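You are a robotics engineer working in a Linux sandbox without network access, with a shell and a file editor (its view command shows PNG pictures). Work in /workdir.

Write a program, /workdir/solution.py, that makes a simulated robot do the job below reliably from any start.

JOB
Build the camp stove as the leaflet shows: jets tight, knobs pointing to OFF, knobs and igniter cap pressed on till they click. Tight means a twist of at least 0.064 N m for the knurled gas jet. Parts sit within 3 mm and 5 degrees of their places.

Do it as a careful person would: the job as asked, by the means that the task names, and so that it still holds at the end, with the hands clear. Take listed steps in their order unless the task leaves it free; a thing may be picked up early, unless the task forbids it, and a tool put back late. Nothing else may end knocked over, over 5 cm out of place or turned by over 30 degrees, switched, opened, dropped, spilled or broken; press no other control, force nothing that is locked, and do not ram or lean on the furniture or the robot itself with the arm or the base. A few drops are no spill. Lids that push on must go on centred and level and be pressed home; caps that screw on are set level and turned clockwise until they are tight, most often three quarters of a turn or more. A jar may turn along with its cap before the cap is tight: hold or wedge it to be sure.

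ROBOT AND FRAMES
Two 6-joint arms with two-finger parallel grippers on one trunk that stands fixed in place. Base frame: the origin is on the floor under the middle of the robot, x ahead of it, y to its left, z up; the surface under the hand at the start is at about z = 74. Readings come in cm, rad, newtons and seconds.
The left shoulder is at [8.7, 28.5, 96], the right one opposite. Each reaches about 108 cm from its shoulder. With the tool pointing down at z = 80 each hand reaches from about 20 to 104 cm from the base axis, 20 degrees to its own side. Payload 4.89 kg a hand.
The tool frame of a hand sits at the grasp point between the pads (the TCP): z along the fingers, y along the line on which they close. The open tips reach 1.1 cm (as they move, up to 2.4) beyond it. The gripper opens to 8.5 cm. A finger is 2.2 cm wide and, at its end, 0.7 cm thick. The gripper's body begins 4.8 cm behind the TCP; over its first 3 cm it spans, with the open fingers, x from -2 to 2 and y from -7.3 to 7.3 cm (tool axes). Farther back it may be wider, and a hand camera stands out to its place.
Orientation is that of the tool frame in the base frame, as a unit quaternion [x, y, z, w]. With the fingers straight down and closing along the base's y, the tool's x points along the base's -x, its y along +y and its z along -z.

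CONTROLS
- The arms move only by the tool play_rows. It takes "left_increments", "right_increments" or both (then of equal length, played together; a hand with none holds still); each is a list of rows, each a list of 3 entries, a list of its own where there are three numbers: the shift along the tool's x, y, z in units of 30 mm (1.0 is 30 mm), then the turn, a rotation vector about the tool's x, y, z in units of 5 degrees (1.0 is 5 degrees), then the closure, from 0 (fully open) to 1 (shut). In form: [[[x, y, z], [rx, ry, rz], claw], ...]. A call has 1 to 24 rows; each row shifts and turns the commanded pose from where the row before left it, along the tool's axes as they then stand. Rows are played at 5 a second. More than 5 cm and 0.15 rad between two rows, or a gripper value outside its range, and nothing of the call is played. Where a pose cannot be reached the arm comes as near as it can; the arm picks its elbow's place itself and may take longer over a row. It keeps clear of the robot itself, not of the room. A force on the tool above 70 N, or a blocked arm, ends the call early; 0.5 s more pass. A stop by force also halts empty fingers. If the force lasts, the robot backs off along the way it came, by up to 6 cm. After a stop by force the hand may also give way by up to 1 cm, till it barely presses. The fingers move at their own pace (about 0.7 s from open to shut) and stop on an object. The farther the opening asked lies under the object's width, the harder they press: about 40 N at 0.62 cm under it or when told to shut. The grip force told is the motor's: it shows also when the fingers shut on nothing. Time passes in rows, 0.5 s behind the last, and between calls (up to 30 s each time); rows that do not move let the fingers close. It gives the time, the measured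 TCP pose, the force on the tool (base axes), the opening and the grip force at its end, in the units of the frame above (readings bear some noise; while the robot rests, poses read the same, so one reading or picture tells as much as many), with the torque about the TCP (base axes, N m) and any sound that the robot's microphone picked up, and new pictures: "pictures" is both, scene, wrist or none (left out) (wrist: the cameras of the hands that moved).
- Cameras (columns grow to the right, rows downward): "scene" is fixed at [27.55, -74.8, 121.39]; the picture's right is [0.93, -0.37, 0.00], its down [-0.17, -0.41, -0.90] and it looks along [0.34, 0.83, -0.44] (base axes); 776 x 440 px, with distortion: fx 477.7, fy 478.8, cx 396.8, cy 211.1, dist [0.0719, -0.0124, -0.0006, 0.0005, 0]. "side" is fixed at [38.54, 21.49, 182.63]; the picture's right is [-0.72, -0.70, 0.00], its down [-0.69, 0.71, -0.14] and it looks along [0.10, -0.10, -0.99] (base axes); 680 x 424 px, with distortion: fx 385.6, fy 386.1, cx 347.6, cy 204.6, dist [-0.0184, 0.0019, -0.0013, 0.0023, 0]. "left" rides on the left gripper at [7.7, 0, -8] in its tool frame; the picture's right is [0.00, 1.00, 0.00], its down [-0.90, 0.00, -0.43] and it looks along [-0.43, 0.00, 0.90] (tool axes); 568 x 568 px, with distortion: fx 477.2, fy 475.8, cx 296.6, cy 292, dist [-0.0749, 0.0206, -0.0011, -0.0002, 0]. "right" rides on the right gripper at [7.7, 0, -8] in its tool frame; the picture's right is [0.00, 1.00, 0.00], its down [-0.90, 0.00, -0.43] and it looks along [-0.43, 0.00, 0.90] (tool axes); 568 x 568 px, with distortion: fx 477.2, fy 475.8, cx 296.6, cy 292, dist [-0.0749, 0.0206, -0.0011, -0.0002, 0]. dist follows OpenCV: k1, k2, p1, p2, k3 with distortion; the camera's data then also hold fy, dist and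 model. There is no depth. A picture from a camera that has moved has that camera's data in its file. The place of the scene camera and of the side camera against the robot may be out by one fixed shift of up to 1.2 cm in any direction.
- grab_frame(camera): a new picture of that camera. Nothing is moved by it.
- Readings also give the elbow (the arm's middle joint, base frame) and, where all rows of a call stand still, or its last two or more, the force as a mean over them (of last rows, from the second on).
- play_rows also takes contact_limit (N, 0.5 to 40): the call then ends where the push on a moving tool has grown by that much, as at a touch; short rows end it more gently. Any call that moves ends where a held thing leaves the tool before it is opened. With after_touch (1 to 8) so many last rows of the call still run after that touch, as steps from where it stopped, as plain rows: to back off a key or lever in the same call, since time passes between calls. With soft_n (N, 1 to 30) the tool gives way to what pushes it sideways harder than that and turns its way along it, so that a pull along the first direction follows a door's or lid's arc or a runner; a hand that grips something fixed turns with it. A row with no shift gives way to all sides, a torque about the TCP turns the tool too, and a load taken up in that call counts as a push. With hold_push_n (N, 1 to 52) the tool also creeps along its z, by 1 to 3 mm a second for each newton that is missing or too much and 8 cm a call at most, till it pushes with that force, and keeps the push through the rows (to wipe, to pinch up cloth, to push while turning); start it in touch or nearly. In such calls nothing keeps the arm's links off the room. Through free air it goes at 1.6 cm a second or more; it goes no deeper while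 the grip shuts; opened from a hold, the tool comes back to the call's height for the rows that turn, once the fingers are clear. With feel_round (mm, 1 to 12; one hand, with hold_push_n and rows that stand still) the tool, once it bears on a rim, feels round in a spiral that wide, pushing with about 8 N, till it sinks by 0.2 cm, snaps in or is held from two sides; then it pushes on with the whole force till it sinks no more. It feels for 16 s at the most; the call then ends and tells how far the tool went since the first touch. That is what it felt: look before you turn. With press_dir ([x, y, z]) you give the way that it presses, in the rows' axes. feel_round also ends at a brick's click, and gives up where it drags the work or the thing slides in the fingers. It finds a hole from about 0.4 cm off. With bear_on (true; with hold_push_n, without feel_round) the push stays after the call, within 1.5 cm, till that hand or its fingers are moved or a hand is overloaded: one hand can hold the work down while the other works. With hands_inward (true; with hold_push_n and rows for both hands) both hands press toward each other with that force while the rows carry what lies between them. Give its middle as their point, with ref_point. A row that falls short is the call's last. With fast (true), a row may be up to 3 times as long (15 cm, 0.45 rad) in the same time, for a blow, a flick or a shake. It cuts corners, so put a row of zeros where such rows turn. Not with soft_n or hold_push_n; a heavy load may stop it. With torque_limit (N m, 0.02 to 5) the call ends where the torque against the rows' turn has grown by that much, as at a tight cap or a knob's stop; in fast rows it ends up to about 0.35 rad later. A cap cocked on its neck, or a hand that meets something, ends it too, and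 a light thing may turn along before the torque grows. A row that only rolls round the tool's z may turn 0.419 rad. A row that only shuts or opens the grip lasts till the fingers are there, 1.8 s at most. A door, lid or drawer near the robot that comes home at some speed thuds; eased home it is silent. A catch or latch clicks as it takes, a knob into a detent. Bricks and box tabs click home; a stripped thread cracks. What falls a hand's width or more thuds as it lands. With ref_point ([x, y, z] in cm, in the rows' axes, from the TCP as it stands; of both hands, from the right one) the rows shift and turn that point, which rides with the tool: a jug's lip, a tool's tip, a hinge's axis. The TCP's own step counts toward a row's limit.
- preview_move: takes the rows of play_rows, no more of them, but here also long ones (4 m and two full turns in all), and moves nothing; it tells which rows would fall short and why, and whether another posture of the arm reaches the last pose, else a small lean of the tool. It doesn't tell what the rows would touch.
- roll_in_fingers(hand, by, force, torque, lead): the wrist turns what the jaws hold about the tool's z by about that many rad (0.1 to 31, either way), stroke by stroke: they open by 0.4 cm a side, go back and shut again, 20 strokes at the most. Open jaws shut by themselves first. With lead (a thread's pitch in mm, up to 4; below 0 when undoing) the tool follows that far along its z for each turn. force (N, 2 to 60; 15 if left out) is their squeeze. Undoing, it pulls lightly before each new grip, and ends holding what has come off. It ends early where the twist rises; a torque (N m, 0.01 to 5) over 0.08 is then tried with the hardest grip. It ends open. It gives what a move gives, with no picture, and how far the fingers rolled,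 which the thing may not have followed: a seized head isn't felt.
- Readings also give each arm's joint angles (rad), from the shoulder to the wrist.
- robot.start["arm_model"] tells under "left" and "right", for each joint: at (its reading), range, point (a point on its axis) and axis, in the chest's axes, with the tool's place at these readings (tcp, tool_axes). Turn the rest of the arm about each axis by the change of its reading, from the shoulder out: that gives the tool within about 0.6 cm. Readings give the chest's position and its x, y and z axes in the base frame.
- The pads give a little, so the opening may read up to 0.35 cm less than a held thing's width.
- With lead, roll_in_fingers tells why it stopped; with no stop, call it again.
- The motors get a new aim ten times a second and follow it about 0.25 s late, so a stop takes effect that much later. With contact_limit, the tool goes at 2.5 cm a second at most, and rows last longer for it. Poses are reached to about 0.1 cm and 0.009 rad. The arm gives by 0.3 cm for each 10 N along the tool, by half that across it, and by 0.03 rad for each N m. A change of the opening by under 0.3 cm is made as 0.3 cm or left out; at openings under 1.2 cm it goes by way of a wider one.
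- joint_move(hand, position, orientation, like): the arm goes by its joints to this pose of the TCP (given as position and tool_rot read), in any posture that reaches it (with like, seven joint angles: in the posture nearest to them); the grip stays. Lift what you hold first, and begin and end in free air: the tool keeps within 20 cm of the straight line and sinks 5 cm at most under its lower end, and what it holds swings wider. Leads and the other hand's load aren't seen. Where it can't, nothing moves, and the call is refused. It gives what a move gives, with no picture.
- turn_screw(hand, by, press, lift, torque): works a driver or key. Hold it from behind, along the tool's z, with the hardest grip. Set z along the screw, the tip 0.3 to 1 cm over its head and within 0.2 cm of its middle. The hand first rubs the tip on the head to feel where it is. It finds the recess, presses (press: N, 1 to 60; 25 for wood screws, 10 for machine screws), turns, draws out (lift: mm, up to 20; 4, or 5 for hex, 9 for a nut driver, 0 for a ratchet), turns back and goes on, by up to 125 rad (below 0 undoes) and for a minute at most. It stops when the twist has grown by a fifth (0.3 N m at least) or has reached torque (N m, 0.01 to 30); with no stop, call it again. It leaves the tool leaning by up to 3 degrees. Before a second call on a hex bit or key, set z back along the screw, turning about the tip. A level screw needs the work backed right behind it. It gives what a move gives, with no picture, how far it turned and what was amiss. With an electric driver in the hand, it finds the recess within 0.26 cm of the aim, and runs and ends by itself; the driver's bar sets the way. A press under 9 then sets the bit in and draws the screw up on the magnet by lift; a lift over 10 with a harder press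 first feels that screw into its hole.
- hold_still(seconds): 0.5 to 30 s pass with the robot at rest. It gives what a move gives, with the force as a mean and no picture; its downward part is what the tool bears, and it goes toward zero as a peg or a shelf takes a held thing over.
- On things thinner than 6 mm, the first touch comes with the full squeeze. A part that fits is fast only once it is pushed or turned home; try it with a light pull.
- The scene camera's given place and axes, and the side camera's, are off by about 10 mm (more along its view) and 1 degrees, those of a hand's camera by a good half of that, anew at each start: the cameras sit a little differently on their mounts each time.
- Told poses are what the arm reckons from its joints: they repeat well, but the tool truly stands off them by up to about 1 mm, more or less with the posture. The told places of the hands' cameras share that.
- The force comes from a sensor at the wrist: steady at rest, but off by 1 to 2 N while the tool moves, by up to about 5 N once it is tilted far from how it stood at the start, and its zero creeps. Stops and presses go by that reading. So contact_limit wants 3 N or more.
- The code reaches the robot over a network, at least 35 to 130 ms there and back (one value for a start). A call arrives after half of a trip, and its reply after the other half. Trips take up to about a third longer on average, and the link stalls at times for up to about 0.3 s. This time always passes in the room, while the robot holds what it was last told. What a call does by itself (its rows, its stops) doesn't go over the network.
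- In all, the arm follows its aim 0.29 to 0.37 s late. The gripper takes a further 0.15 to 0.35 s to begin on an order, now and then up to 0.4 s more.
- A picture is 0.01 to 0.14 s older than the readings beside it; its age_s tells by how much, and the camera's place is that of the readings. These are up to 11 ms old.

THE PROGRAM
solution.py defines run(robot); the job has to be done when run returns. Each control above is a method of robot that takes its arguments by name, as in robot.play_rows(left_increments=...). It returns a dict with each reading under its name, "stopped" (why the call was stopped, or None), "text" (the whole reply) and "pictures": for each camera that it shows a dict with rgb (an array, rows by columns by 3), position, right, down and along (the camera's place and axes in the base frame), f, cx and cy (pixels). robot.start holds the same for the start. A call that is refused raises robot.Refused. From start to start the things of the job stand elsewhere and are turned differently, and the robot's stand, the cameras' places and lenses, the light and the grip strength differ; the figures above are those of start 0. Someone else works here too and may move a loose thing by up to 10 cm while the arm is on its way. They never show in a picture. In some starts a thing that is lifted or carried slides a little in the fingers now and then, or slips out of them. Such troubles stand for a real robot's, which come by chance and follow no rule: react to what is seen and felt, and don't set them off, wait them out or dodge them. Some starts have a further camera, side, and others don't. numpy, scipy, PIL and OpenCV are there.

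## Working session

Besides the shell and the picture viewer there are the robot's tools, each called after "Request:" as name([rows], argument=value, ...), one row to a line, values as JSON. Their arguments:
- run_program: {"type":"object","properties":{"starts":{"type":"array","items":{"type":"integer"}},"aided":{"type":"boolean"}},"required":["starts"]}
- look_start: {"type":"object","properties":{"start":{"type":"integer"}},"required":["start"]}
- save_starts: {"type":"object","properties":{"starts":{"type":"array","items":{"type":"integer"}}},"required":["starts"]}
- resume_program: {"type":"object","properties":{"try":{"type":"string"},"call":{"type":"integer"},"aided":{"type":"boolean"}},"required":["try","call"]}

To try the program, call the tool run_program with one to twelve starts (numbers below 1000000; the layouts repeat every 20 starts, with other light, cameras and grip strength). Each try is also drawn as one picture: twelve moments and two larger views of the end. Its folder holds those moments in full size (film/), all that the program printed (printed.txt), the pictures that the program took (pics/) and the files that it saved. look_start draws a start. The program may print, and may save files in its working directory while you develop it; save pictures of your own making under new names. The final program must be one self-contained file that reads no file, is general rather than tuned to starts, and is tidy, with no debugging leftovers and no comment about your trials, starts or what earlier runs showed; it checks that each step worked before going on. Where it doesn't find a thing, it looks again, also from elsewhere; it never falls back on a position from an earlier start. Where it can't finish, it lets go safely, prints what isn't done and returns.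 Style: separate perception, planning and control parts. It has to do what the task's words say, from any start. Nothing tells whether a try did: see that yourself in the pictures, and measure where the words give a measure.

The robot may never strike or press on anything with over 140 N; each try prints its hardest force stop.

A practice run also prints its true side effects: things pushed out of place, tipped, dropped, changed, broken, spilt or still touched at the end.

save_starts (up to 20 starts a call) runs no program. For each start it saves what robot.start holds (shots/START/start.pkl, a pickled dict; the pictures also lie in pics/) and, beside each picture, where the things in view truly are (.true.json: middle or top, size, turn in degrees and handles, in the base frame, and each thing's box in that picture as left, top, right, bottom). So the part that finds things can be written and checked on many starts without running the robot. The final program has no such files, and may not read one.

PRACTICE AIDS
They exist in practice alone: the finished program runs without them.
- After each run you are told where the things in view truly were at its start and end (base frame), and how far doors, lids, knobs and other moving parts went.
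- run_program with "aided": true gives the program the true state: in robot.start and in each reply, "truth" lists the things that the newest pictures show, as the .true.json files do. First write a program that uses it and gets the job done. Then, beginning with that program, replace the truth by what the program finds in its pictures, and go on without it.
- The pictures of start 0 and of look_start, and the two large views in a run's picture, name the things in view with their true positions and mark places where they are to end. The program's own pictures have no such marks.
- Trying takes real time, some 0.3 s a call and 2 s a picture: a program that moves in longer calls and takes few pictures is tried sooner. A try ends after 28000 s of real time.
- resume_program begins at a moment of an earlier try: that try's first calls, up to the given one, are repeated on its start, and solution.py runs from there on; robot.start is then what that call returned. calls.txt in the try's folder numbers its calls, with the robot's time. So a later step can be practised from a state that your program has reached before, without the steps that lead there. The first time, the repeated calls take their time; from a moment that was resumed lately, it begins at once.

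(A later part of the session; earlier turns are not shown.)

```bash
cd /workdir && sed -n 310,590p dev/p3_planning.py
```

```text
        costs = np.array([cost + spot[2] + 0.2 * norm(frame[:3, 3] - kind.middle) for frame, _, spot in choices])
        return Grips(width, width + 1.1, poses, poses[:, None], costs, YAWS[::12] if kind.flat else YAWS).fitting(kind)

    all_round, end, top = range(0, 360, 15), kind.high[0], kind.high[2]
    if not kind.flat:
        spots = [(across, depth, abs(across) + 2 * (1 - depth)) for across in (-0.85, 0, 0.85) for depth in (0.25, 0.55, 0.9)]
        waist = shift(z=kind.solids[0].corners[:, 2].mean())
        return [pinch(kind.width, 0, [waist], range(0, 360, 10), spots),
                pinch(top, 3, [shift(z=top / 2) @ turn(Y, 90) @ turn(Z, 90)], (-30, 0, 30), spots)]
    if kind is SHIELD:
        rim = [(x, z) for x in (-5.6, -2.8, 0, 2.8, 5.6) for z in (1.4, 3.6, 5.9, 8.1) if abs(x) > 5 or abs(z - top / 2) > 3]
        return [pinch(kind.width, 0, [shift(x, 0, z) for x, z in rim], all_round, [(0, 1, 0), (0, 0.1, 2)]), hook_grips(kind)]
    legs = [shift(side * (end - 0.5), 0, z) for side in (-1, 1) for z in (1.6, 3.2)]
    beam = [shift(x, 0, 5.65) for x in (1.4 - end, -1.8, 0, 1.8, end - 1.4)]
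    slants, corners = [face + slant for face in (90, 270) for slant in range(-45, 46, 15)], [(-1, 0.1, 1), (0, 0.13, 0), (1, 0.1, 1)]
    return [pinch(kind.width, 0, beam + legs, all_round, [(0, 0.8, 0)]),
            pinch(1.0, 3, [leg @ turn(Z, 90) for leg in legs], slants, corners),
            pinch(1.5, 4, [spot @ turn(Y, 90) @ turn(Z, 90) for spot in beam[1::2]], slants, corners)]


def take_costs(planner, part, grips, poses, close=()):
    """How awkward it is to take a part that lies at each of these poses, with each of the grips."""
    ways, bases = poses[..., None, None, :, :] @ grips.ways, planner.scene.bases()
    costs = planner.costs(ways[..., 0, :, :], hand_shape(grips.opening, grips.width), bases + list(close),
                          approach_height(part.kind), part)
    able = np.isfinite(costs)
    costs[able] += np.where(np.isfinite(planner.costs(ways[able][:, -1], hand_shape(grips.width), bases, gone=part)), 0, np.inf)
    return costs + grips.costs


def leave_costs(planner, part, grips, grasps, goals):
    return planner.costs(goals[:, None] @ grasps, hand_shape(grips.release, grips.width), planner.scene.bases(),
                         approach_height(part.kind), part)


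def plan_carry(planners, part, sorts, choices):
    """The best way for a single arm to take a part and leave it; its cost is inf if there is none.

    choices are sets of goals with their costs, and the first set that can be reached is used.
    """
    takes, best = [], Carry(np.inf)
    for planner, grips in itertools.product(planners, sorts):
        poses = (upright(part.pose) if grips.usual else part.pose) @ grips.symmetries
        costs = take_costs(planner, part, grips, poses, [part])
        able = np.isfinite(costs.min(0))
        if able.any():
            takes.append((planner, grips.only(able), poses[costs.argmin(0)[able]], costs.min(0)[able]))
    for goals, extra in choices if takes else ():
        for planner, grips, poses, costs in takes:
            total = costs + leave_costs(planner, part, grips, grips.poses, goals) + np.reshape(extra, (-1, 1))
            goal, grip = np.unravel_index(total.argmin(), total.shape)
            if total.min() < best.cost:
                best = Carry(total.min(), planner.side, grips, poses[grip] @ grips.ways[grip], grips.poses[grip], goals[goal])
        if best.side:
            break
    return best


def plan_usual(planners, part, goal):
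    return plan_carry(planners, part, [usual_grips(part.kind)], [(goal @ symmetries(part.kind), 0.0)])


def prospects(planners, part, sorts, poses, goals, extra=0.0):
    """For each pose that a part might be left in, the cost of carrying it on from there to one of the goals."""
    least = np.full(len(poses), HOPELESS)
    for planner, grips in itertools.product(planners, sorts):
        leave = (leave_costs(planner, part, grips, grips.poses, goals) + np.reshape(extra, (-1, 1))).min(0)
        able = leave < HOPELESS
        if able.any():
            take = take_costs(planner, part, grips.only(able), poses[:, None] @ grips.symmetries)
            least = np.minimum(least, (take + leave[able]).min((1, 2)))
    return least


def resting(kind, places, yaws, attitudes):
    """Poses in which a part, turned to these attitudes, just touches down in the middle of these places."""
    corners = moved(np.array(attitudes), kind.corners)
    lows, highs = corners.min(1), corners.max(1)
    attitudes = shifts(-np.column_stack([(lows + highs)[:, :2] / 2, lows[:, 2]])) @ attitudes
    return (np.reshape(places, (-1, 1, 1, 4, 4)) @ yaws[:, None] @ attitudes).reshape(-1, 4, 4)


def upright_goals(planners, part, goal):
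    """Where a plate can be stood upright, in its seat or in a rack, with the costs."""
    seats, slots = goal @ YAWS[::12], resting(part.kind, planners[0].scene.free_slots(part), YAWS[::12], [np.eye(4)])
    onward = prospects(planners, part, [usual_grips(part.kind)], slots, seats)
    return np.concatenate([seats, slots]), np.r_[8, 8, onward]


def stopovers(planners, part, goal):
    """Sets of poses in which a part can be left for a new grip, with their costs, the most useful set first."""
    kind, scene = part.kind, planners[0].scene
    spots = scene.free_spots(part)
    if kind.flat:
        goals, costs = upright_goals(planners, part, goal)
        others = np.concatenate([resting(kind, scene.free_slots(part), YAWS[::12], [turn(Y, angle) for angle in (90, 180, 270)]),
                                 resting(kind, [] if kind is SHIELD else spots, YAWS[::2], [turn(X, 90), turn(X, -90)])])
        return [(np.concatenate([goals, others]), np.r_[costs, 4 + prospects(planners, part, odd_grips(kind), others, goals, costs)])]
    onward = prospects(planners, part, [usual_grips(kind)], spots, goal @ symmetries(kind))
    sets = [resting(kind, spots, YAWS[::2], [turn(Y, angle) for angle in {lean, -lean % 360}])
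            for lean in (0, kind.topple / 2, kind.topple, 90, 180)]
    return [(poses, np.repeat(onward, len(poses) // len(spots))) for poses in sets if len(spots)]


def drag_ways(scene, part):
    """Straight ways along which a part can slide on what it lies on, and how cramped it would be after each."""
    floor, skin = Floor(1.0, (-40, 21), (-30, 31)), part.skin()
    ways, others = floor.points(0).reshape(-1, 3), [thing for thing in scene.things() if thing is not part]
    start = norm(ways, axis=1).argmin()
    clear = np.array([gaps(ways[:, None] + skin + 0.1 * Z, 0.0, [thing]) for thing in others]).T
    borne = gaps(ways[:, None] + np.r_[part.middle[:2], skin[:, 2].min() - 0.5], 0.0, others) < 0
    free = ((clear > np.minimum(clear[start], 0.2) - 0.1).all(1) & (borne >= borne[start])).reshape(floor.grid.shape[:2])
    room = cv2.distanceTransform(free.astype(np.uint8), cv2.DIST_L2, 3).ravel()
    lines = (np.linspace(0, 1, 60)[:, None, None] * ways[:, :2] - floor.grid[0, 0]).round().astype(int)
    outside = scene.area.distance(part.middle + ways)
    able = free[lines[..., 0], lines[..., 1]].all(0) & (outside <= max(outside[start], 0)) & (norm(ways, axis=1) > 1.5)
    costs = 4 * ramp(room, 5, 1) + 0.08 * norm(ways, axis=1)
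    if part.kind is SHIELD:
        overhang = (gaps((ways[:, None] + skin - 1.5 * Z).reshape(-1, 1, 3), 0.0, others) > 0).reshape(len(ways), -1).mean(1)
        costs += 10 * ramp(overhang * (room > 2.5), 0.2, 0)
    order = np.flatnonzero(able)[np.argsort(costs[able])]
    chosen = distinct(order, ways[order], 1.5, 40)
    return ways[chosen], costs[chosen]


def plan_drag(planners, part, goal):
    """How to slide a part to where it is better to take."""
    kind, scene, shape = part.kind, planners[0].scene, hand_shape(0)
    ways, costs = drag_ways(scene, part)
    spots = part.middle + 0.7 * np.array([0 * X, X, Y, -X, -Y])
    if kind.flat:
        costs += prospects(planners, part, odd_grips(kind), shifts(ways) @ part.pose, *upright_goals(planners, part, goal))
        spots = np.array(sorted(part.skin(), key=lambda point: norm(point - part.middle)))
        spots = distinct(spots, spots, 2.2, 9)
    spots = (spots[:, None] + np.outer(np.arange(0, 3, 0.2), Z)).reshape(-1, 3)
    tools = (shifts(spots)[:, None] @ VIEW_TURNS[::2] @ shift(z=-tip_reach(0))).reshape(-1, 4, 4)
    tips = shape[shape[:, 3] == 0, :3]
    tools = tools[np.abs(gaps(moved(tools, tips), 0.0, [part]) + 0.05) < 0.1]
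    off_centre = norm(moved(tools, tip_reach(0) * Z[None])[:, 0, :2] - part.middle[:2], axis=1)
    starts = [planner.costs(tools, shape, scene.bases(), 4.0, part) + 2 * off_centre for planner in planners]
    for index in np.argsort(costs + planners[0].variety * planners[0].random.random(len(costs))):
        for planner, start in sorted(zip(planners, starts), key=lambda option: option[1].min(initial=np.inf)):
            best = np.argsort(start)[:300]
            total = start[best] + sum(planner.costs(shift(*share * ways[index]) @ tools[best], shape, scene.bases(), gone=part)
                                      for share in (0.25, 0.5, 0.75, 1)) / 4
            if np.isfinite(total).any():
                return Drag(costs[index], planner.side, tools[best[total.argmin()]], ways[index])
    return Drag(np.inf)


def plan_rescue(planners, part, goal, slide_first=False):
    """For a part that the usual grips can't bring to its goal: a carry there or to a stopover, or else a drag."""
    carry = plan_carry(planners, part, odd_grips(part.kind), stopovers(planners, part, goal))
    if (slide_first or carry.cost >= HOPELESS) and not planners[0].scene.rack_under(part):
        drag = plan_drag(planners, part, goal)
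        if drag.cost < HOPELESS or not carry.side:
            return drag
    return carry


# ---- the scene

class Scene:
    """What is known of the things on the table."""

    def __init__(self):
        self.table = Thing(TABLE, shift(20, 0, TABLE_HEIGHT))
        self.stove = []     # case, fittings and pins
        self.fixtures = []  # leaflet and racks
        self.loose = []
        self.fitted = []
        self.lost = []      # parts that have to be searched for, where they were last
        self.area = None    # the piece of the table that is known to bear things

    @property
    def level(self):
        return self.table.pose[2, 3]

    @property
    def stove_pose(self):
        return self.stove[0].pose

    @property
    def racks(self):
        return [thing for thing in self.fixtures if thing.kind in RACKS]

    def things(self):
        return [self.table] + self.stove + self.fixtures + self.loose + self.fitted

    def screens(self):
        """The things that can hide others from a camera above the table."""
        return self.things()[1:]

    def bases(self):
        """The things that parts stand on, which the fingertips have to come close to."""
        burners = [part for part in self.fitted if part.kind in (JET, CUP, RING)]
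        return [self.table, self.stove[0], self.stove[2]] + self.racks + burners

    def place(self, holder, pose):
        """Move the stove or a rack with all that is set in it."""
        riders = self.stove + self.fitted if holder in self.stove else [holder] + self.plates_in(holder)
        change = pose @ inv(holder.pose)
        for thing in riders:
            thing.pose = change @ thing.pose

    def lose(self, part):
        for parts in (self.loose, self.fitted):
            if part in parts:
                parts.remove(part)
        self.lost.append(part)

    def empty(self, kind, seats):
        return [seat for seat in seats
                if not any(part.kind is kind and seated(part, self.stove_pose @ seat) for part in self.fitted)]

    def mark_area(self):
        corners = np.vstack([moved(thing.pose, thing.kind.corners) for thing in self.stove + self.racks + self.loose])
        corners = moved(inv(self.table.pose), corners)
        self.area = box((2, corners[:, 0].max()), (corners[:, 1].min(), corners[:, 1].max()), (-30, 30), self.table.pose)

    def rack_under(self, part):
        """The rack that a plate reaches down into, if any."""
        points = part.skin()
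        points = points[points[:, 2] < self.level + BAR_RACK.high[2] - 0.6]
        return next((rack for rack in self.racks if part.kind.flat and (rack.distance(points) < -0.2).any()), None)

    def plates_in(self, rack):
        return [part for part in self.loose if self.rack_under(part) is rack]

    def slots(self, kind):
        return [rack.pose @ slot for rack in self.racks if kind is SHIELD or kind in RACKS[rack.kind] for slot in SLOTS]

    def free_slots(self, part):
        others = [other for other in self.loose if other is not part]
        return [slot for slot in self.slots(part.kind) if gaps(Thing(SHIELD, slot).skin()[None], 0.0, others)[0] > 0.7]

    def free_spots(self, part):
        """A few places on the table with room for a part and for the fingers round it."""
        points = Floor(2.0).points(self.level).reshape(-1, 3)
        points = points[self.area.distance(points) < -part.kind.radius - 1.5]
        others = [thing for thing in self.screens() if thing is not part]
        room = gaps(points[:, None] + np.outer((0.5, 5), Z), part.kind.radius + 3, others)
        order = np.argsort(0.05 * norm(points - (part.middle + self.stove_pose[:3, 3]) / 2, axis=1) - room)
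        points = points[order[room[order] > -1]]
        return shifts(distinct(points, points, 9, 6))

    def stands(self, part):
        """Whether the usual grips can be used on it."""
        if part.kind.flat:
            return lean(part.pose) < 9 and abs(part.pose[2, 0]) < 0.01 and self.rack_under(part) is not None
        return lean(part.pose) < 4

    def settle(self, part):
        """Correct a measured pose by what the part must be resting in or on."""
        for slot in self.slots(part.kind) if part.kind.flat else ():
            for pose in part.pose @ symmetries(part.kind):
                error = untwist(inv(slot) @ pose)
                if (np.abs(error) < (3, 0.4, 0.4, 9, 3, 4)).all():
                    part.pose = slot @ twist(error * (1, 0, 0, 1, 0, 0))
                    return
        axis = part.pose[:3, 1 if part.kind.flat else 2]
        slope = np.degrees(np.arccos(np.clip(axis[2], -1, 1)))
        excess = slope - min((0, 180) if part.kind.flat else (0, 90, 180), key=lambda angle: abs(slope - angle))
        pose = shift(*part.middle) @ turn(unit(np.cross(axis, Z)), excess) @ shift(*-part.middle) @ part.pose
        lowest = moved(pose, part.kind.corners)[:, 2].min()
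        for level in self.level + np.array([0, BAR_RACK.high[2], DECK_HEIGHT]):
            if abs(excess) < (3 if part.kind.flat else 10) and abs(level - lowest) < 0.3:
                part.pose = raised(pose, level - lowest)


def seated(part, goal):
    """Whether a part is on its place, though it may still have to be straightened, tightened or pressed."""
    limits = (0.25, 0.25, 0.25 + part.kind.rest, 9, 3 if part.kind.flat else 9, 3 if part.kind.flat or part.kind is KNOB else 15)
    return any((np.abs(untwist(inv(pose) @ part.pose)) < limits).all() for pose in goal @ symmetries(part.kind))
```

```bash
cd /workdir && sed -n 1,380p dev/p4_control.py
```

```text
# ======================================================================= control

class Setback(Exception):
    """Something did not go as planned; the step may be tried again."""


class Impasse(Exception):
    """The job can't be finished."""


class Hand:
    """One arm with its gripper and its camera."""

    def __init__(self, robot, side, scene):
        self.robot, self.side, self.scene = robot, side, scene
        kinematics = Kinematics(robot.start['arm_model'][side], np.array(robot.start['chest position']))
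        self.planner = Planner(side, kinematics, scene)
        self.camera = Camera()
        self.sign = 1 if side == 'left' else -1
        self.rest = shift(43, 46 * self.sign, 117) @ TOOL_DOWN
        self.bias = np.zeros(3)   # added to told places, so that both arms agree on where things are
        self.opening = FULL_OPENING
        self.load = None          # the held part, posed in the tool's frame
        self.grips = None         # the sort of grip that holds it
        self.heard = ''
        self.read(robot.start)
        self.aim, self.samples = self.pose, 1

    def read(self, reply):
        side = self.side
        self.pose = shift(*(self.bias + reply[side + '_position']))
        self.pose[:3, :3] = Rotation.from_quat(reply[side + '_tool_rot']).as_matrix()
        self.width = reply[side + '_gripper_width']
        self.force = np.array(reply.get(side + '_mean force', reply[side + '_ft_force']))
        self.torque = np.array(reply[side + '_moment'])
        self.heard += str(reply.get('heard', ''))

    def rebase(self, offset):
        self.bias = self.bias + offset
        self.pose, self.aim = shift(*offset) @ self.pose, shift(*offset) @ self.aim

    @property
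    def held(self):
        """The held part as it stands in the room."""
        return Thing(self.load.kind, self.pose @ self.load.pose)

    @property
    def shape(self):
        return np.vstack([hand_shape(self.opening)] + ([load_shape(self.load)] if self.load else []))

    def play(self, path, **options):
        """Go through the tool poses, one a row. True if a limit in the options ended the move."""
        claw = float(np.clip(1 - self.opening / FULL_OPENING, 0, 1))
        for first in range(0, len(path), 24):
            poses = [self.aim] + list(path[first:first + 24])
            steps = [untwist(inv(a) @ b).round(6) for a, b in zip(poses, poses[1:])]
            rows = [[(step[:3] / 3).tolist(), (step[3:] / 5).tolist(), claw] for step in steps]
            try:
                reply = self.robot.play_rows(**{self.side + '_increments': rows}, **options)
            except self.robot.Refused as refusal:
                raise Setback('a move was refused: %s' % refusal) from None
            self.read(reply)
            self.aim, stop = poses[-1], reply['stopped'] or ''
            if stop:
                self.aim, self.samples = (nearest_on(poses, self.pose), 2) if "row's line" in stop else (self.pose, 1)
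            if self.load and ('left the tool' in stop or self.width < 0.5 * self.grips.width):
                self.scene.lose(self.held)
                self.load = None
                raise Setback('the part slipped out of the fingers')
            if stop and not options:
                raise Setback(stop)
            if stop:
                return True
        return False

    def follow(self, path):
        """Go along a path in free air, come to rest, and learn from the reading where the arm is aimed."""
        self.play(list(path) + [path[-1]])
        error = untwist(inv(self.aim) @ self.pose)
        astray = norm(error[:3]) > 0.25 or norm(error[3:]) > 1.5
        self.samples = 1 if astray else min(self.samples + 1, 8)
        self.aim = self.aim @ twist(error / self.samples)
        return not astray

    def move(self, goal):
        if not self.follow(glide(self.aim, goal)) and not self.follow(glide(self.aim, goal)):
            raise Setback('the arm fell short of its aim')

    def rise(self, height):
        self.move(self.planner.within_reach(raised(self.aim, height)))

    def back_off(self, distance):
        self.move(self.planner.within_reach(backed_off(self.aim, distance)))

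    def travel(self, goal):
        if norm(untwist(inv(self.aim) @ goal)) < 0.1:
            return
        path = self.planner.route(self.aim, goal, self.shape)
        if path is None:
            raise Setback('there is no clear way')
        if not self.follow(path):
            self.move(goal)

    def feel(self, goal, step, limit):
        """Go straight to the goal in short rows. True if something was touched on the way."""
        return self.play(glide(self.aim, goal, stride=step), contact_limit=limit)

    def feel_for_hole(self):
        self.play([self.aim] * 2, hold_push_n=8, feel_round=3, press_dir=(-self.aim[2, :3]).round(4).tolist())
        self.aim, self.samples = self.pose, 1

    def rub(self, across, size):
        """Bear lightly on the rim of a slot and rub to and fro across it, in lanes side by side."""
        start, axes = self.aim, np.column_stack([np.cross(across, Z), across, Z])
        offsets = [(0, 0)] + [(lane * size / 2.5, (-1) ** index * across * size)
                              for index, lane in enumerate((0, 1, -1, 2, -2)) for across in (-1, -0.33, 0.33, 1)] + [(0, 0)] * 3
        self.play([shift(*(axes @ (x, y, 0) - 0.13 * Z)) @ start for x, y in offsets])

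    def ease(self, free_force):
        """Step aside by as much as the arm is bent sideways."""
        push = (self.force - free_force) * (1, 1, 0)
        if norm(push) > 1:
            self.play([shift(*push / max(30, norm(push) / 0.25)) @ self.aim] * 3)

    def wait(self, rows=1):
        self.play([self.aim] * rows)

    def grip(self, opening):
        if opening != self.opening:
            self.opening = opening
            self.wait()

    def close_on(self, part, carry):
        """Shut the fingers on a part; the pads line it up with themselves."""
        width = carry.grips.width
        self.grip(max(width - 0.8, 0))
        if not max(0.7 * width - 0.05, width - 0.4) < self.width < width + 0.2:
            self.grip(carry.grips.opening)
            raise Setback('the fingers did not close on the %s' % part.kind.name)
        offset = untwist(inv(self.pose) @ carry.way[-1]) * (1, 0, 1, 0, 1, 0)
        self.load, self.grips = Thing(part.kind, twist(offset) @ inv(carry.grasp)), carry.grips
        self.scene.loose.remove(part)

    def release(self):
        """Open the fingers; returns the part as it was left."""
        part, self.load = self.held, None
        self.grip(self.grips.release)
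        return part

    def mean_twist(self, count):
        """The torque about the vertical, as a mean over several readings."""
        total = 0.0
        for _ in range(count):
            self.wait()
            total += self.torque[2]
        return total / count

    def look(self):
        picture = self.robot.grab_frame(camera=self.side)['pictures'][self.side]
        return View(dict(picture, position=self.bias + picture['position']), self.camera, self.pose, self.width)

    def look_at(self, target, direction, distance, size, near, loyalty=1.0):
        tool = self.planner.viewpoint(target, direction, distance, size, near, self.shape, loyalty)
        if tool is None:
            raise Setback('there is no place to look from')
        self.travel(tool)
        return self.look()


def nearest_on(poses, pose):
    """The pose on a path, or just before its start, that is nearest to a given one."""
    weights, options = np.array([1, 1, 1, 0.05, 0.05, 0.05]), []
    for a, b in zip(poses, poses[1:]):
        step, got = untwist(inv(a) @ b), untwist(inv(a) @ pose)
        share = np.clip((got * weights) @ (step * weights) / (norm(step * weights) ** 2 + 1e-12), 0 if options else -20, 1)
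        options.append((norm((got - share * step) * weights), a @ twist(share * step)))
    return min(options, key=lambda option: option[0])[1]


class Builder:
    """Does the job: looks the table over, then fits the parts in the leaflet's order."""
    ATTEMPTS = 20   # for each part

    def __init__(self, robot):
        self.scene = Scene()
        self.hands = {side: Hand(robot, side, self.scene) for side in ('left', 'right')}
        self.planners = [hand.planner for hand in self.hands.values()]
        self.active = self.hands['left']
        self.goal = None      # where the part in work is to go
        self.trouble = None   # the last setback, until it has been made good
        self.fumbles = 0      # failed grasps in a row
        for hand, other in itertools.permutations(self.hands.values()):
            _, _, points, radii = other.planner.spheres(other.rest[None], other.shape)
            spheres = np.column_stack([points[0], radii + 4])[radii > 1.5]
            hand.planner.other_arm = np.vstack([spheres, np.r_[other.rest[:3, 3], 11]])

    def use(self, side):
        """The hand on that side, with the other one out of its way."""
        if self.active.side != side:
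            self.active.travel(self.active.rest)
            self.active = self.hands[side]
        return self.active

    # ---- getting to know the table

    def survey(self, side, inward=0):
        hand, views = self.use(side), []
        for x, y in ((43, 46), (68, 42), (68, 14), (43, 14)):
            hand.travel(shift(x + inward * np.sign(55 - x), (y - inward) * hand.sign, 117) @ turn(Z, 5 * inward * hand.sign) @ TOOL_DOWN)
            views.append(hand.look())
        return views

    def find_furnishings(self, surveys):
        """Enter the stove, the leaflet and the racks into the scene. True if they were all seen clearly."""
        scene, views = self.scene, surveys['left'] + surveys['right']
        scene.fixtures, scene.loose, scene.lost = [], [], []
        pose, merits = find_stove(views, scene.level)[0], [0.0]
        for side, hand in self.hands.items():
            if (better := calibrate(hand.camera, surveys[side], pose)) is not None:
                pose, merits = better, [max(merits[0], support(Thing(FITTINGS, better), surveys[side], []))]
        scene.stove = [Thing(kind, pose) for kind in (CASE, FITTINGS, PINS)]
        scene.fixtures.append(Thing(LEAFLET, find_leaflet(views, scene.level, scene.screens())[0]))
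        for kind, plates in RACKS.items():
            layout = [Thing(plate, slot) for plate, slot in zip(plates, SLOTS)]
            rack, plates, merit = find_rack(views, scene.level, kind, layout, scene.screens())
            scene.fixtures.append(rack)
            scene.loose += plates
            merits.append(merit)
        return min(merits) > 0.3

    def explore(self):
        scene, surveys = self.scene, {side: [] for side in self.hands}
        for hand in self.hands.values():
            hand.rise(hand.rest[2, 3] - hand.aim[2, 3])
            hand.move(hand.rest)
        for inward in (0, 6, 12):
            for side, hand in self.hands.items():
                surveys[side] += self.survey(side, inward)
                hand.camera.balance(surveys[side])
            if self.find_furnishings(surveys):
                break
        else:
            raise Impasse('the stove and its racks are not to be seen')
        self.calibrate_hand('right', surveys['right'], leads=True)
        self.calibrate_hand('left', surveys['left'], leads=False)
        views = surveys['left'] + surveys['right']
        for rack in scene.racks:
            scene.place(rack, fit(rack, views, RACK_SCOPE, scene.screens())[0])
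        found = find_standing(views, [kind for kind, _ in STEPS if not kind.flat], scene.level, scene.screens())
        for kind, seats in STEPS:
            if not kind.flat:
                parts = [part for part, merit in found if part.kind is kind and merit > 0.35][:len(seats)]
                scene.loose += parts
                scene.lost += [Thing(kind, scene.stove_pose) for _ in seats[len(parts):]]
        scene.table.pose = find_table(views, scene.level, scene.screens())
        scene.mark_area()

    def calibrate_hand(self, side, survey, leads):
        """Touch the deck to learn its height, then look at it from all round to learn the camera's seat."""
        hand, scene = self.use(side), self.scene
        spots = np.array([scene.stove_pose @ shift(x, y, 2) for x in (-13, 13) for y in (-5.3, 5.8)])
        tools = (spots[:, None] @ YAWS @ TOOL_DOWN @ shift(z=-tip_reach(0))).reshape(-1, 4, 4)
        costs = hand.planner.costs(tools, hand_shape(0)) + hand.planner.costs(raised(tools, -1.6), hand_shape(0), scene.bases())
        if np.isfinite(costs.min()):
            hand.grip(0)
            hand.travel(tools[costs.argmin()])
            if hand.feel(raised(hand.aim, -3.5), 0.2, 4):
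                hand.rebase(Z * (scene.stove_pose[2, 3] + tip_reach(0) - hand.pose[2, 3]))
            hand.rise(4)
            hand.grip(FULL_OPENING)
        views = []
        for yaw, distance in ((-100, 19), (-100, 33), (0, 33), (0, 19), (100, 19), (100, 33)):
            near = turn(Z, yaw) @ TOOL_DOWN
            direction = (near @ CAMERA_ON_TOOL)[:3, 2]
            with suppress(Setback):
                views.append(hand.look_at(scene.stove_pose[:3, 3], unit(direction - 0.6 * Z), distance, 5, near, 3))
        pose = calibrate(hand.camera, views + survey, scene.stove_pose)
        if pose is None:
            raise Setback('the stove is not where it seemed to be')
        if leads:
            scene.place(scene.stove[0], pose)
        else:
            hand.rebase(scene.stove_pose[:3, 3] - pose[:3, 3])

    # ---- looking again

    def look_around(self, spot, distance=36, size=13, slant=0.5):
        """Views of a spot from above and from four sides."""
        hand, views = self.use('left' if spot[1] > 0 else 'right'), []
        hand.grip(FULL_OPENING)
        for side in (0 * X, X, Y, -X, -Y):
            with suppress(Setback):
                views.append(hand.look_at(spot, unit(slant * side - Z), distance, size, hand.aim, 0.5))
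        if len(views) < 2:
            raise Setback('there is no place to look from')
        return views

    def review(self, views):
        """Bring the scene up to date; loose parts that are no longer where they were count as lost."""
        scene, fittings = self.scene, self.scene.stove[1]
        if in_sight(fittings, views, scene.screens(), 0.3):
            pose, merit = fit(fittings, views, (1, 1, 0, 0, 0, 2), scene.screens())
            if merit < 0.3:
                pose, merit = find_stove(views, scene.level)
            if merit > 0.3:
                scene.place(fittings, pose)
        for rack in scene.racks:
            layout = [Thing(plate.kind, inv(rack.pose) @ upright(plate.pose)) for plate in scene.plates_in(rack) if scene.stands(plate)]
            if in_sight(rack, views, scene.screens(), 0.3):
                pose, merit = fit(rack, views, RACK_SCOPE, scene.screens())
                if merit < 0.25 and layout:
                    others = [thing for thing in scene.screens() if thing not in [rack] + scene.plates_in(rack)]
                    found, _, merit = find_rack(views, scene.level, rack.kind, layout, others)
                    pose = found.pose
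                if merit > 0.3:
                    scene.place(rack, pose)
        for part in [part for part in scene.loose if in_sight(part, views, scene.screens(), 0.5)]:
            if part.kind.flat and scene.stands(part):
                pose, merit = fit_in_slot(part, views, scene.screens())
            else:
                pose, merit = fit(part, views, (0.3, 0.3, 0, 0, 0, 0), scene.screens())
            part.pose = pose
            if merit < 0.3:
                scene.lose(part)

    def search(self, lost, views, centre, needed):
        """Look for a lost part in these views, and make sure of it from close by."""
        scene, kind = self.scene, lost.kind
        likely = [lost.pose] + [scene.stove_pose @ seat for seat in dict(STEPS)[kind]] + (scene.free_slots(lost) if kind.flat else [])
        part, merit = find_anywhere(kind, views, np.r_[centre[:2], scene.level], likely, scene.screens())
        for _ in range(2):
            if merit < 0.25:
                return
            centre = part.middle
            scene.loose.append(part)
            try:
                views = self.look_around(centre, 15 + 1.3 * kind.radius, kind.radius + 0.5, 0.7)
            finally:
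                scene.loose.remove(part)
            part, merit = find_anywhere(kind, views, np.r_[centre[:2], scene.level], [part.pose], scene.screens())
            if merit > needed and norm(part.middle - centre) < 4:
                scene.settle(part)
                scene.loose.append(part)
                return scene.lost.remove(lost)

    def find_lost(self, spots=()):
        """Look over these spots and where the lost parts were last, then farther afield until none is missing."""
        scene, spots = self.scene, list(spots)
        grid = [scene.stove_pose[:3, 3] + (x, y, 0) for x in (-20, 8) for y in (-42, -14, 14, 42)]
        for distance, needed in ((36, 0.42), (29, 0.33)):
            visited = []
            while spots or scene.lost:
                last = [part.middle for part in scene.lost]
                options = spots + last + sorted(grid, key=lambda spot: norm(spot - (last + spots)[0]))
                options, spots = [spot for spot in options if all(norm((spot - done)[:2]) > 8 for done in visited)], []
                if not options:
                    break
                visited.append(np.r_[options[0][:2], scene.level + 3])
                views = self.look_around(visited[-1], distance)
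                self.review(views)
                for lost in list(scene.lost):
                    self.search(lost, views, visited[-1], needed)
        if scene.lost:
            raise Impasse('the %s is nowhere to be seen' % scene.lost[0].kind.name)

    # ---- taking a part and putting it by

    def choose(self, kind, goals):
        """The next part with its goal and plan: fallen ones first, else so that good carries are left for the others."""
        scene = self.scene
        parts = [part for part in scene.loose if part.kind is kind]
        for part, goal in itertools.product(parts, goals):
            if seated(part, goal):
                part.pose = goal
                return part, goal, plan_usual(self.planners, part, goal)
        for part in parts:
            if not scene.stands(part):
                return part, goals[0], plan_rescue(self.planners, part, goals[0], self.fumbles >= 2)
```

```bash
cd /workdir && sed -n 380,760p dev/p4_control.py
```

```text
                return part, goals[0], plan_rescue(self.planners, part, goals[0], self.fumbles >= 2)
        carries = [[plan_usual(self.planners, part, goal) for goal in goals] for part in parts]
        outward = [norm(part.middle - scene.rack_under(part).middle) if kind.flat else 0 for part in parts]
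        order = min(itertools.permutations(range(len(parts))), key=lambda order: sum(
            min(carries[i][j].cost, 99) * 0.9 ** j for j, i in enumerate(order[:len(goals)])) - 0.5 * outward[order[0]])
        part, carry = parts[order[0]], carries[order[0]][0]
        return part, goals[0], carry if carry.side else plan_rescue(self.planners, part, goals[0])

    def locate(self, hand, part, near):
        """Measure from close by where a standing part is."""
        kind, scene, screens = part.kind, self.scene, self.scene.screens()
        top = part.pose[:3, 3] + kind.high[2] * Z
        if kind.flat:
            views = [hand.look_at(top, unit(side * 0.3 * part.pose[:3, 1] - Z), 22, 8, near) for side in (1, -1)]
            rack = scene.rack_under(part)
            pose, merit = fit(rack, views, RACK_SCOPE, screens)
            if merit > 0.25:
                scene.place(rack, pose)
            pose, merit = fit_in_slot(part, views, screens)
        else:
            views = [hand.look_at(top, -Z, 16, kind.high[0] + 1, near, 0.3)]
            pose, merit = fit(part, views, (1.5, 1.5, 0, 0, 0, 0), screens)
        if kind is KNOB and merit > 0.3:
            pose, merit = read_arrow(pose, views, [thing for thing in screens if thing is not part])
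        if merit < 0.27:
            scene.lose(part)
            raise Setback('the %s is not where it was' % kind.name)
        part.pose = pose

    def reach_round(self, hand, part, carry):
        """Bring the open fingers to either side of a part, with a last look that it is still there."""
        kind, tool, screens = part.kind, carry.way[0], self.scene.screens()
        hand.grip(carry.grips.opening)
        hand.travel(backed_off(tool, approach_height(kind)))
        if carry.grips.usual and not seated(part, carry.goal):
            if fit(part, [hand.look()], (0.3, 0.3, 0, 5 * kind.flat, 0, 0), screens)[1] < 0.2:
                raise Setback('the %s is not where it was' % kind.name)
        if hand.feel(tool, 0.5, 6) and norm(hand.pose[:3, 3] - tool[:3, 3]) > 0.25:
            raise Setback('something is under the fingers')
        if len(carry.way) > 1 and hand.play(carry.way[1:], contact_limit=7):
            hand.play(carry.way[::-1][np.argmin(norm(carry.way[::-1, :3, 3] - hand.aim[:3, 3], axis=1)):])
            raise Setback('the %s is caught' % kind.name)

    def take(self, hand, part, carry, grasp):
        """Reach round a part and grasp it if asked to; if that fails, it has to be looked at afresh."""
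        try:
            self.reach_round(hand, part, carry)
            if grasp:
                hand.close_on(part, carry)
            self.fumbles = 0
        except Setback:
            self.fumbles += 1
            self.scene.lose(part)
            raise

    def lift(self, hand):
        """Lift the held part with care; it may be caught on something."""
        if hand.feel(hand.planner.within_reach(raised(hand.aim, approach_height(hand.load.kind))), 0.5, 7):
            raise Setback('the %s is caught' % hand.load.kind.name)

    def slide(self, part, drag):
        """Drag a part along, stroke by stroke, with the shut fingertips bearing lightly on it."""
        hand, strokes = self.use(drag.side), int(np.ceil(norm(drag.way) / 6))
        hand.grip(0)
        hand.travel(backed_off(drag.tool, 4))
        hand.feel(backed_off(drag.tool, 1), 0.5, 3)
        self.scene.lose(part)
        self.fumbles = 0
        for depth in [2.5] + [1.2] * (strokes - 1):
            if not hand.feel(raised(hand.aim, -depth), 0.2, 3):
                break
            hand.play([raised(hand.aim, -0.12)] * 2)
            if hand.feel(shift(*drag.way / strokes) @ hand.aim, 0.5, 8):
                break
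            part.pose = shift(*drag.way / strokes) @ part.pose
            hand.play([raised(hand.aim, 0.6)] * 2)
        hand.rise(4)

    def put_by(self, hand, goal):
        """Leave the held part in a slot or on the table."""
        scene, kind = self.scene, hand.load.kind
        rack = scene.rack_under(Thing(kind, goal))
        if rack:
            self.set_on(hand, rack, inv(rack.pose) @ goal, SLOT_DEPTH)
        else:
            hand.travel(raised(goal, approach_height(kind)) @ inv(hand.load.pose))
            hand.feel(raised(goal, 0.8) @ inv(hand.load.pose), 0.5, 4)
            hand.feel(raised(goal, -0.6) @ inv(hand.load.pose), 0.15, 3)
        part = hand.release()
        scene.settle(part)
        (scene.loose if scene.stands(part) else scene.lost).append(part)
        hand.wait(3)
        hand.back_off(approach_height(kind))

    def park(self, hand):
        """Get rid of the held part: at a stopover if one can be reached, else on whatever is beneath it."""
        with suppress(Setback):
            self.lift(hand)
            for goals, extra in stopovers(self.planners, hand.held, self.goal):
                costs = leave_costs(hand.planner, hand.held, hand.grips, inv(hand.load.pose)[None], goals)[:, 0] + extra
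                if np.isfinite(costs.min()):
                    return self.put_by(hand, goals[costs.argmin()])
        if hand.load:
            hand.feel(raised(hand.aim, self.scene.level - hand.aim[2, 3]), 0.3, 4)
            self.scene.lose(hand.release())

    # ---- fitting it

    def set_on(self, hand, holder, seat, entry):
        """Lower the held part into its seat on the stove or a rack, feeling for the way in if it catches."""
        kind, scene = hand.load.kind, self.scene

        def tool_at(height):
            return raised(holder.pose @ seat, height) @ inv(hand.load.pose)

        hand.travel(tool_at(approach_height(kind)))
        pose, merit = fit(holder, [hand.look()], (0.3, 0.3, 0, 0, 0, 0.3), scene.screens() + [hand.held], upright(holder.pose @ seat))
        if merit > 0.25:
            scene.place(holder, pose)
        hand.move(tool_at(entry + 0.8))
        free_force, slid, tries = hand.force, 0.0, 6 if kind.flat else 3
        for attempt in range(tries):
            hand.feel(tool_at(-0.4), *((0.08, 3) if kind.flat else (0.15, 4)))
            height = hand.held.pose[2, 3] - (holder.pose @ seat)[2, 3]
            slid = max(slid, height - entry)   # a part that has slid in the fingers touches early
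            if height - slid < kind.rest + (0.12 if kind is JET else 0.2):
                break
            if not kind.flat:
                if attempt < tries - 1:
                    hand.feel_for_hole()
            elif attempt > 2 and height - slid < (LONG_BAR.entry if kind is SHORT_BAR else entry) - 0.2:
                break
            elif attempt == tries - 1:
                raise Setback('the %s does not go into its slot' % kind.name)
            else:
                hand.rub((holder.pose @ seat)[:3, 1], 0.2 + 0.05 * attempt)
                hand.ease(free_force)
        if kind.flat:
            hand.wait(2)
            hand.ease(free_force)

    def screw_in(self, hand):
        """Run the held jet down its stud stroke by stroke, then tighten it by the torque at the wrist."""
        axis, shut, turned = hand.held.pose, hand.opening, 0.0
        close, shape = self.scene.bases(), hand_shape(hand.grips.release, JET.width)

        def arc(angle):
            count = int(np.ceil(abs(angle) / 8))
            return [axis @ turn(Z, angle * share) @ inv(axis) @ hand.aim for share in np.arange(1, count + 1) / count]

        slack, needed = [hand.mean_twist(2)], JET_TORQUE + 0.018
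        while turned < 7 * 360:
            stroke, start = hand.planner.swing(axis, hand.aim, shape, close, -1), hand.aim
            if stroke and hand.play(arc(-stroke), torque_limit=0.06):
                for _ in range(min(14, hand.planner.swing(axis, hand.aim, shape, close, -1) // 3)):
                    if hand.torque[2] - np.mean(slack) > JET_TORQUE and hand.mean_twist(5) - np.mean(slack) > needed:
                        return
                    hand.play(arc(-3))
                stroke, needed = -heading(hand.aim @ inv(start)) % 360, max(needed - 0.003, JET_TORQUE + 0.006)
            turned += max(stroke, 30)
            hand.grip(hand.grips.release)
            back = hand.planner.swing(axis, hand.aim, shape, close, 1)
            if back:
                hand.follow(arc(back))
            sunk = hand.held.pose[2, 3] - self.scene.stove_pose[2, 3] - max(JET.rest - turned / 3600, 0)
            hand.play([raised(hand.aim, -np.clip(sunk, 0, 0.2))])
            slack.append((hand.torque[2] + hand.mean_twist(1)) / 2)
            hand.grip(shut)
            if abs(hand.width - JET.width) > 0.25:
                raise Setback('the jet fell off its stud')
        raise Setback('the jet does not get tight')

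    def press_home(self, hand, part, low):
        """Press a part that has been set on its pin with the shut fingertips until it clicks."""
        hand.grip(0)
        hand.move(raised(low, part.kind.high[2] + 0.6))
        rest, hand.heard = hand.force[2], ''
        hand.feel(raised(hand.aim, -2.2), 0.2, 4)
        tip = moved(hand.pose, hand_shape(0)[:, :3])[:, 2].min() - part.pose[2, 3]
        if abs(tip - part.kind.high[2] - part.kind.rest) < 0.45:
            for _ in range(9):
                if 'snap' in hand.heard or 'click' in hand.heard or hand.force[2] - rest > 52:
                    return
                hand.play([raised(hand.aim, -0.15), raised(hand.aim, -0.3)])
        self.scene.lose(part)
        raise Setback('the %s does not go onto its pin' % part.kind.name)

    def inspect(self, hand, part):
        """Look down on the part that was just left; returns how far it is from its seat, as a twist."""
        views, others = [hand.look()], [thing for thing in self.scene.screens() if thing is not part]
        expected = Thing(part.kind, raised(part.pose, part.kind.rest))
        if part.kind.flat:
            pose, merit = fit_in_slot(expected, views, others, 0.3)
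        else:
            pose, merit = fit(expected, views, (0.6, 0.6, 0, 0, 0, 0), others)
        if part.kind is KNOB:
            pose, merit = read_arrow(pose, views, others)
        error = untwist(inv(expected.pose) @ pose)
        if merit < 0.2 or norm(error[:3]) > 0.3 or abs(error[5]) > 3.5:
            self.scene.lose(part)
            raise Setback('the %s is not on its seat' % part.kind.name)
        return error

    def straighten(self, hand, part):
        """Close the fingers round a plate without gripping it, so that it settles upright on its foot."""
        low, opening = hand.aim, hand.opening
        for _ in range(8):
            hand.move(low)
            hand.grip(part.kind.width + 0.2)
            hand.wait(2)
            hand.grip(opening)
            hand.back_off(approach_height(part.kind))
            tilt = self.inspect(hand, part)[3]
            if abs(tilt) < 1.8:
                return
            low = shift(*0.025 * np.sign(tilt) * part.pose[:3, 1]) @ low

    def bring(self, part, carry):
        """Take a part and leave it where the carry says. True if that is its seat."""
        scene, kind, hand = self.scene, part.kind, self.use(carry.side)
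        in_place = seated(part, self.goal)
        self.take(hand, part, carry, grasp=kind is JET or not in_place)
        if not hand.load:
            return True
        seat = inv(scene.stove_pose) @ carry.goal
        if not in_place:
            if carry.grips.usual:
                hand.rise(approach_height(kind))
            else:
                self.lift(hand)
            if not seated(Thing(kind, carry.goal), self.goal):
                self.put_by(hand, carry.goal)
                return False
            self.set_on(hand, scene.stove[1], seat, kind.entry)
        if kind is JET:
            self.screw_in(hand)
        part.pose = scene.stove_pose @ seat
        scene.loose.append(part)
        hand.release()
        return True

    def install(self, kind, seats):
        """One go at the next part: it is fitted, or at least put where it is better to take."""
        scene = self.scene
        part, self.goal, plan = self.choose(kind, [scene.stove_pose @ seat for seat in seats])
        if plan.side and isinstance(plan, Carry) and plan.grips.usual and not seated(part, self.goal):
            hand = self.use(plan.side)
            hand.grip(plan.grips.opening)
            self.locate(hand, part, plan.way[0])
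            plan = plan_usual([hand.planner], part, self.goal)
            plan = plan if plan.side else plan_rescue(self.planners, part, self.goal)
        if not plan.side:
            scene.lose(part)
            raise Setback('the %s is out of reach' % kind.name)
        if isinstance(plan, Drag):
            self.slide(part, plan)
        elif self.bring(part, plan):
            self.secure(part, plan.grips)

    def secure(self, part, grips):
        """See that the part which was just left sits right, and press it home if it has to click."""
        scene, kind = self.scene, part.kind
        hand, low = self.active, self.active.aim
        if kind.flat and grips.usual:
            self.straighten(hand, part)
        elif kind.flat:
            return hand.back_off(approach_height(kind))
        elif kind is not JET:
            hand.back_off(approach_height(kind))
            hand.grip(grips.opening)
            self.inspect(hand, part)
        if kind in (CAP, KNOB):
            self.press_home(hand, part, low)
        scene.loose.remove(part)
        scene.fitted.append(part)
        hand.move(backed_off(low, approach_height(kind)))

    # ---- the job

    def clear_away(self):
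        """Empty the hand at work and lift it clear."""
        hand = self.active
        if hand.load:
            self.park(hand)
        elif hand.width > hand.opening + 0.15:
            hand.grip(min(hand.width + 1.0, FULL_OPENING))
        if hand.aim[2, 3] < self.scene.level + 22:
            with suppress(Setback):
                hand.back_off(3)
                hand.rise(max(self.scene.level + 24 - hand.aim[2, 3], 0))

    def attempt(self, count, action, *arguments):
        """Make good the last setback, then do an action; the more attempts it takes, the more the plans vary."""
        for planner in self.planners:
            planner.variety = min(0.5 * count, 3)
        try:
            spot = self.active.pose[:3, 3]
            if self.trouble or self.scene.lost:
                self.clear_away()
                self.find_lost([] if self.scene.lost else [spot])
            self.trouble = None
            return action(*arguments)
        except (Setback, ValueError, cv2.error) as setback:   # the last two come of pictures that show too little
            self.trouble = setback

    def fill(self, kind, seats):
        """Keep at a step of the leaflet until all its seats are filled."""
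        count, before = 0, None
        while empty := self.scene.empty(kind, seats):
            count, before = count + 1 if len(empty) == before else 0, len(empty)
            if count == self.ATTEMPTS:
                raise Impasse('a %s could not be fitted: %s' % (kind.name, self.trouble or 'there is no good grip'))
            self.attempt(count, self.install, kind, empty)

    def misfits(self):
        """The covers and plates that are not as they should be, each with its error, or None if it isn't seen."""
        scene, found = self.scene, {}
        for burner in BURNERS:
            views = self.look_around((scene.stove_pose @ burner @ shift(burner[0, 3] / 4, 0, 3))[:3, 3], 32, 12, 0.55)
            self.review(views)
            for part in scene.fitted:
                if (part.kind.flat or part.kind is COVER) and (inv(scene.stove_pose) @ part.pose)[0, 3] * burner[0, 3] > 0 \
                        and in_sight(part, views, scene.screens(), 0.3):
                    scope = (0.3, 0.15, 0.9, 8, 3, 1) if part.kind.flat else (0.5, 0.5, 0.5, 0, 0, 0)
                    pose, merit = fit(part, views, scope, scene.screens())
                    error = untwist(inv(part.pose) @ pose)
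                    if merit < 0.22 or norm(error[:3]) > 0.4 or np.abs(error[3:]).max() > 2.3:
                        found[part] = error if merit > 0.22 else None
        return found

    def check_stove(self, steps):
        """See that what is fitted has stayed so. Plates that haven't are first straightened, then fitted anew."""
        scene = self.scene
        for count in range(7):
            misfits = self.attempt(count, self.misfits)
            if misfits == {}:
                return
            for part, error in (misfits or {}).items():
                if part.kind.flat and error is not None and (count < 2 or norm(error[:3]) < 0.4):
                    scene.fitted.remove(part)
                    scene.loose.append(part)
                else:
                    scene.lose(part)
            for kind, seats in steps:
                self.fill(kind, seats)
        raise Impasse('not all parts stay straight in their places')

    def build(self):
        for last in (False, False, True):
            try:
                self.explore()
                break
            except Setback as setback:
                if last:
                    raise Impasse('the table could not be looked over: %s' % setback) from None
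        for done, (kind, seats) in enumerate(STEPS, 1):
            self.fill(kind, seats)
            if kind in (SHORT_BAR, SHIELD):
                self.check_stove(STEPS[:done])

    def withdraw(self):
        with suppress(Setback):
            self.clear_away()
            self.active.travel(self.active.rest)


def run(robot):
    builder = Builder(robot)
    try:
        builder.build()
    except Impasse as impasse:
        missing = ['%d x %s' % (len(empty), kind.name) for kind, seats in STEPS if (empty := builder.scene.empty(kind, seats))]
        print('The stove is not finished: %s. Not fitted: %s.' % (impasse, ', '.join(missing) or 'nothing'))
    builder.withdraw()
```

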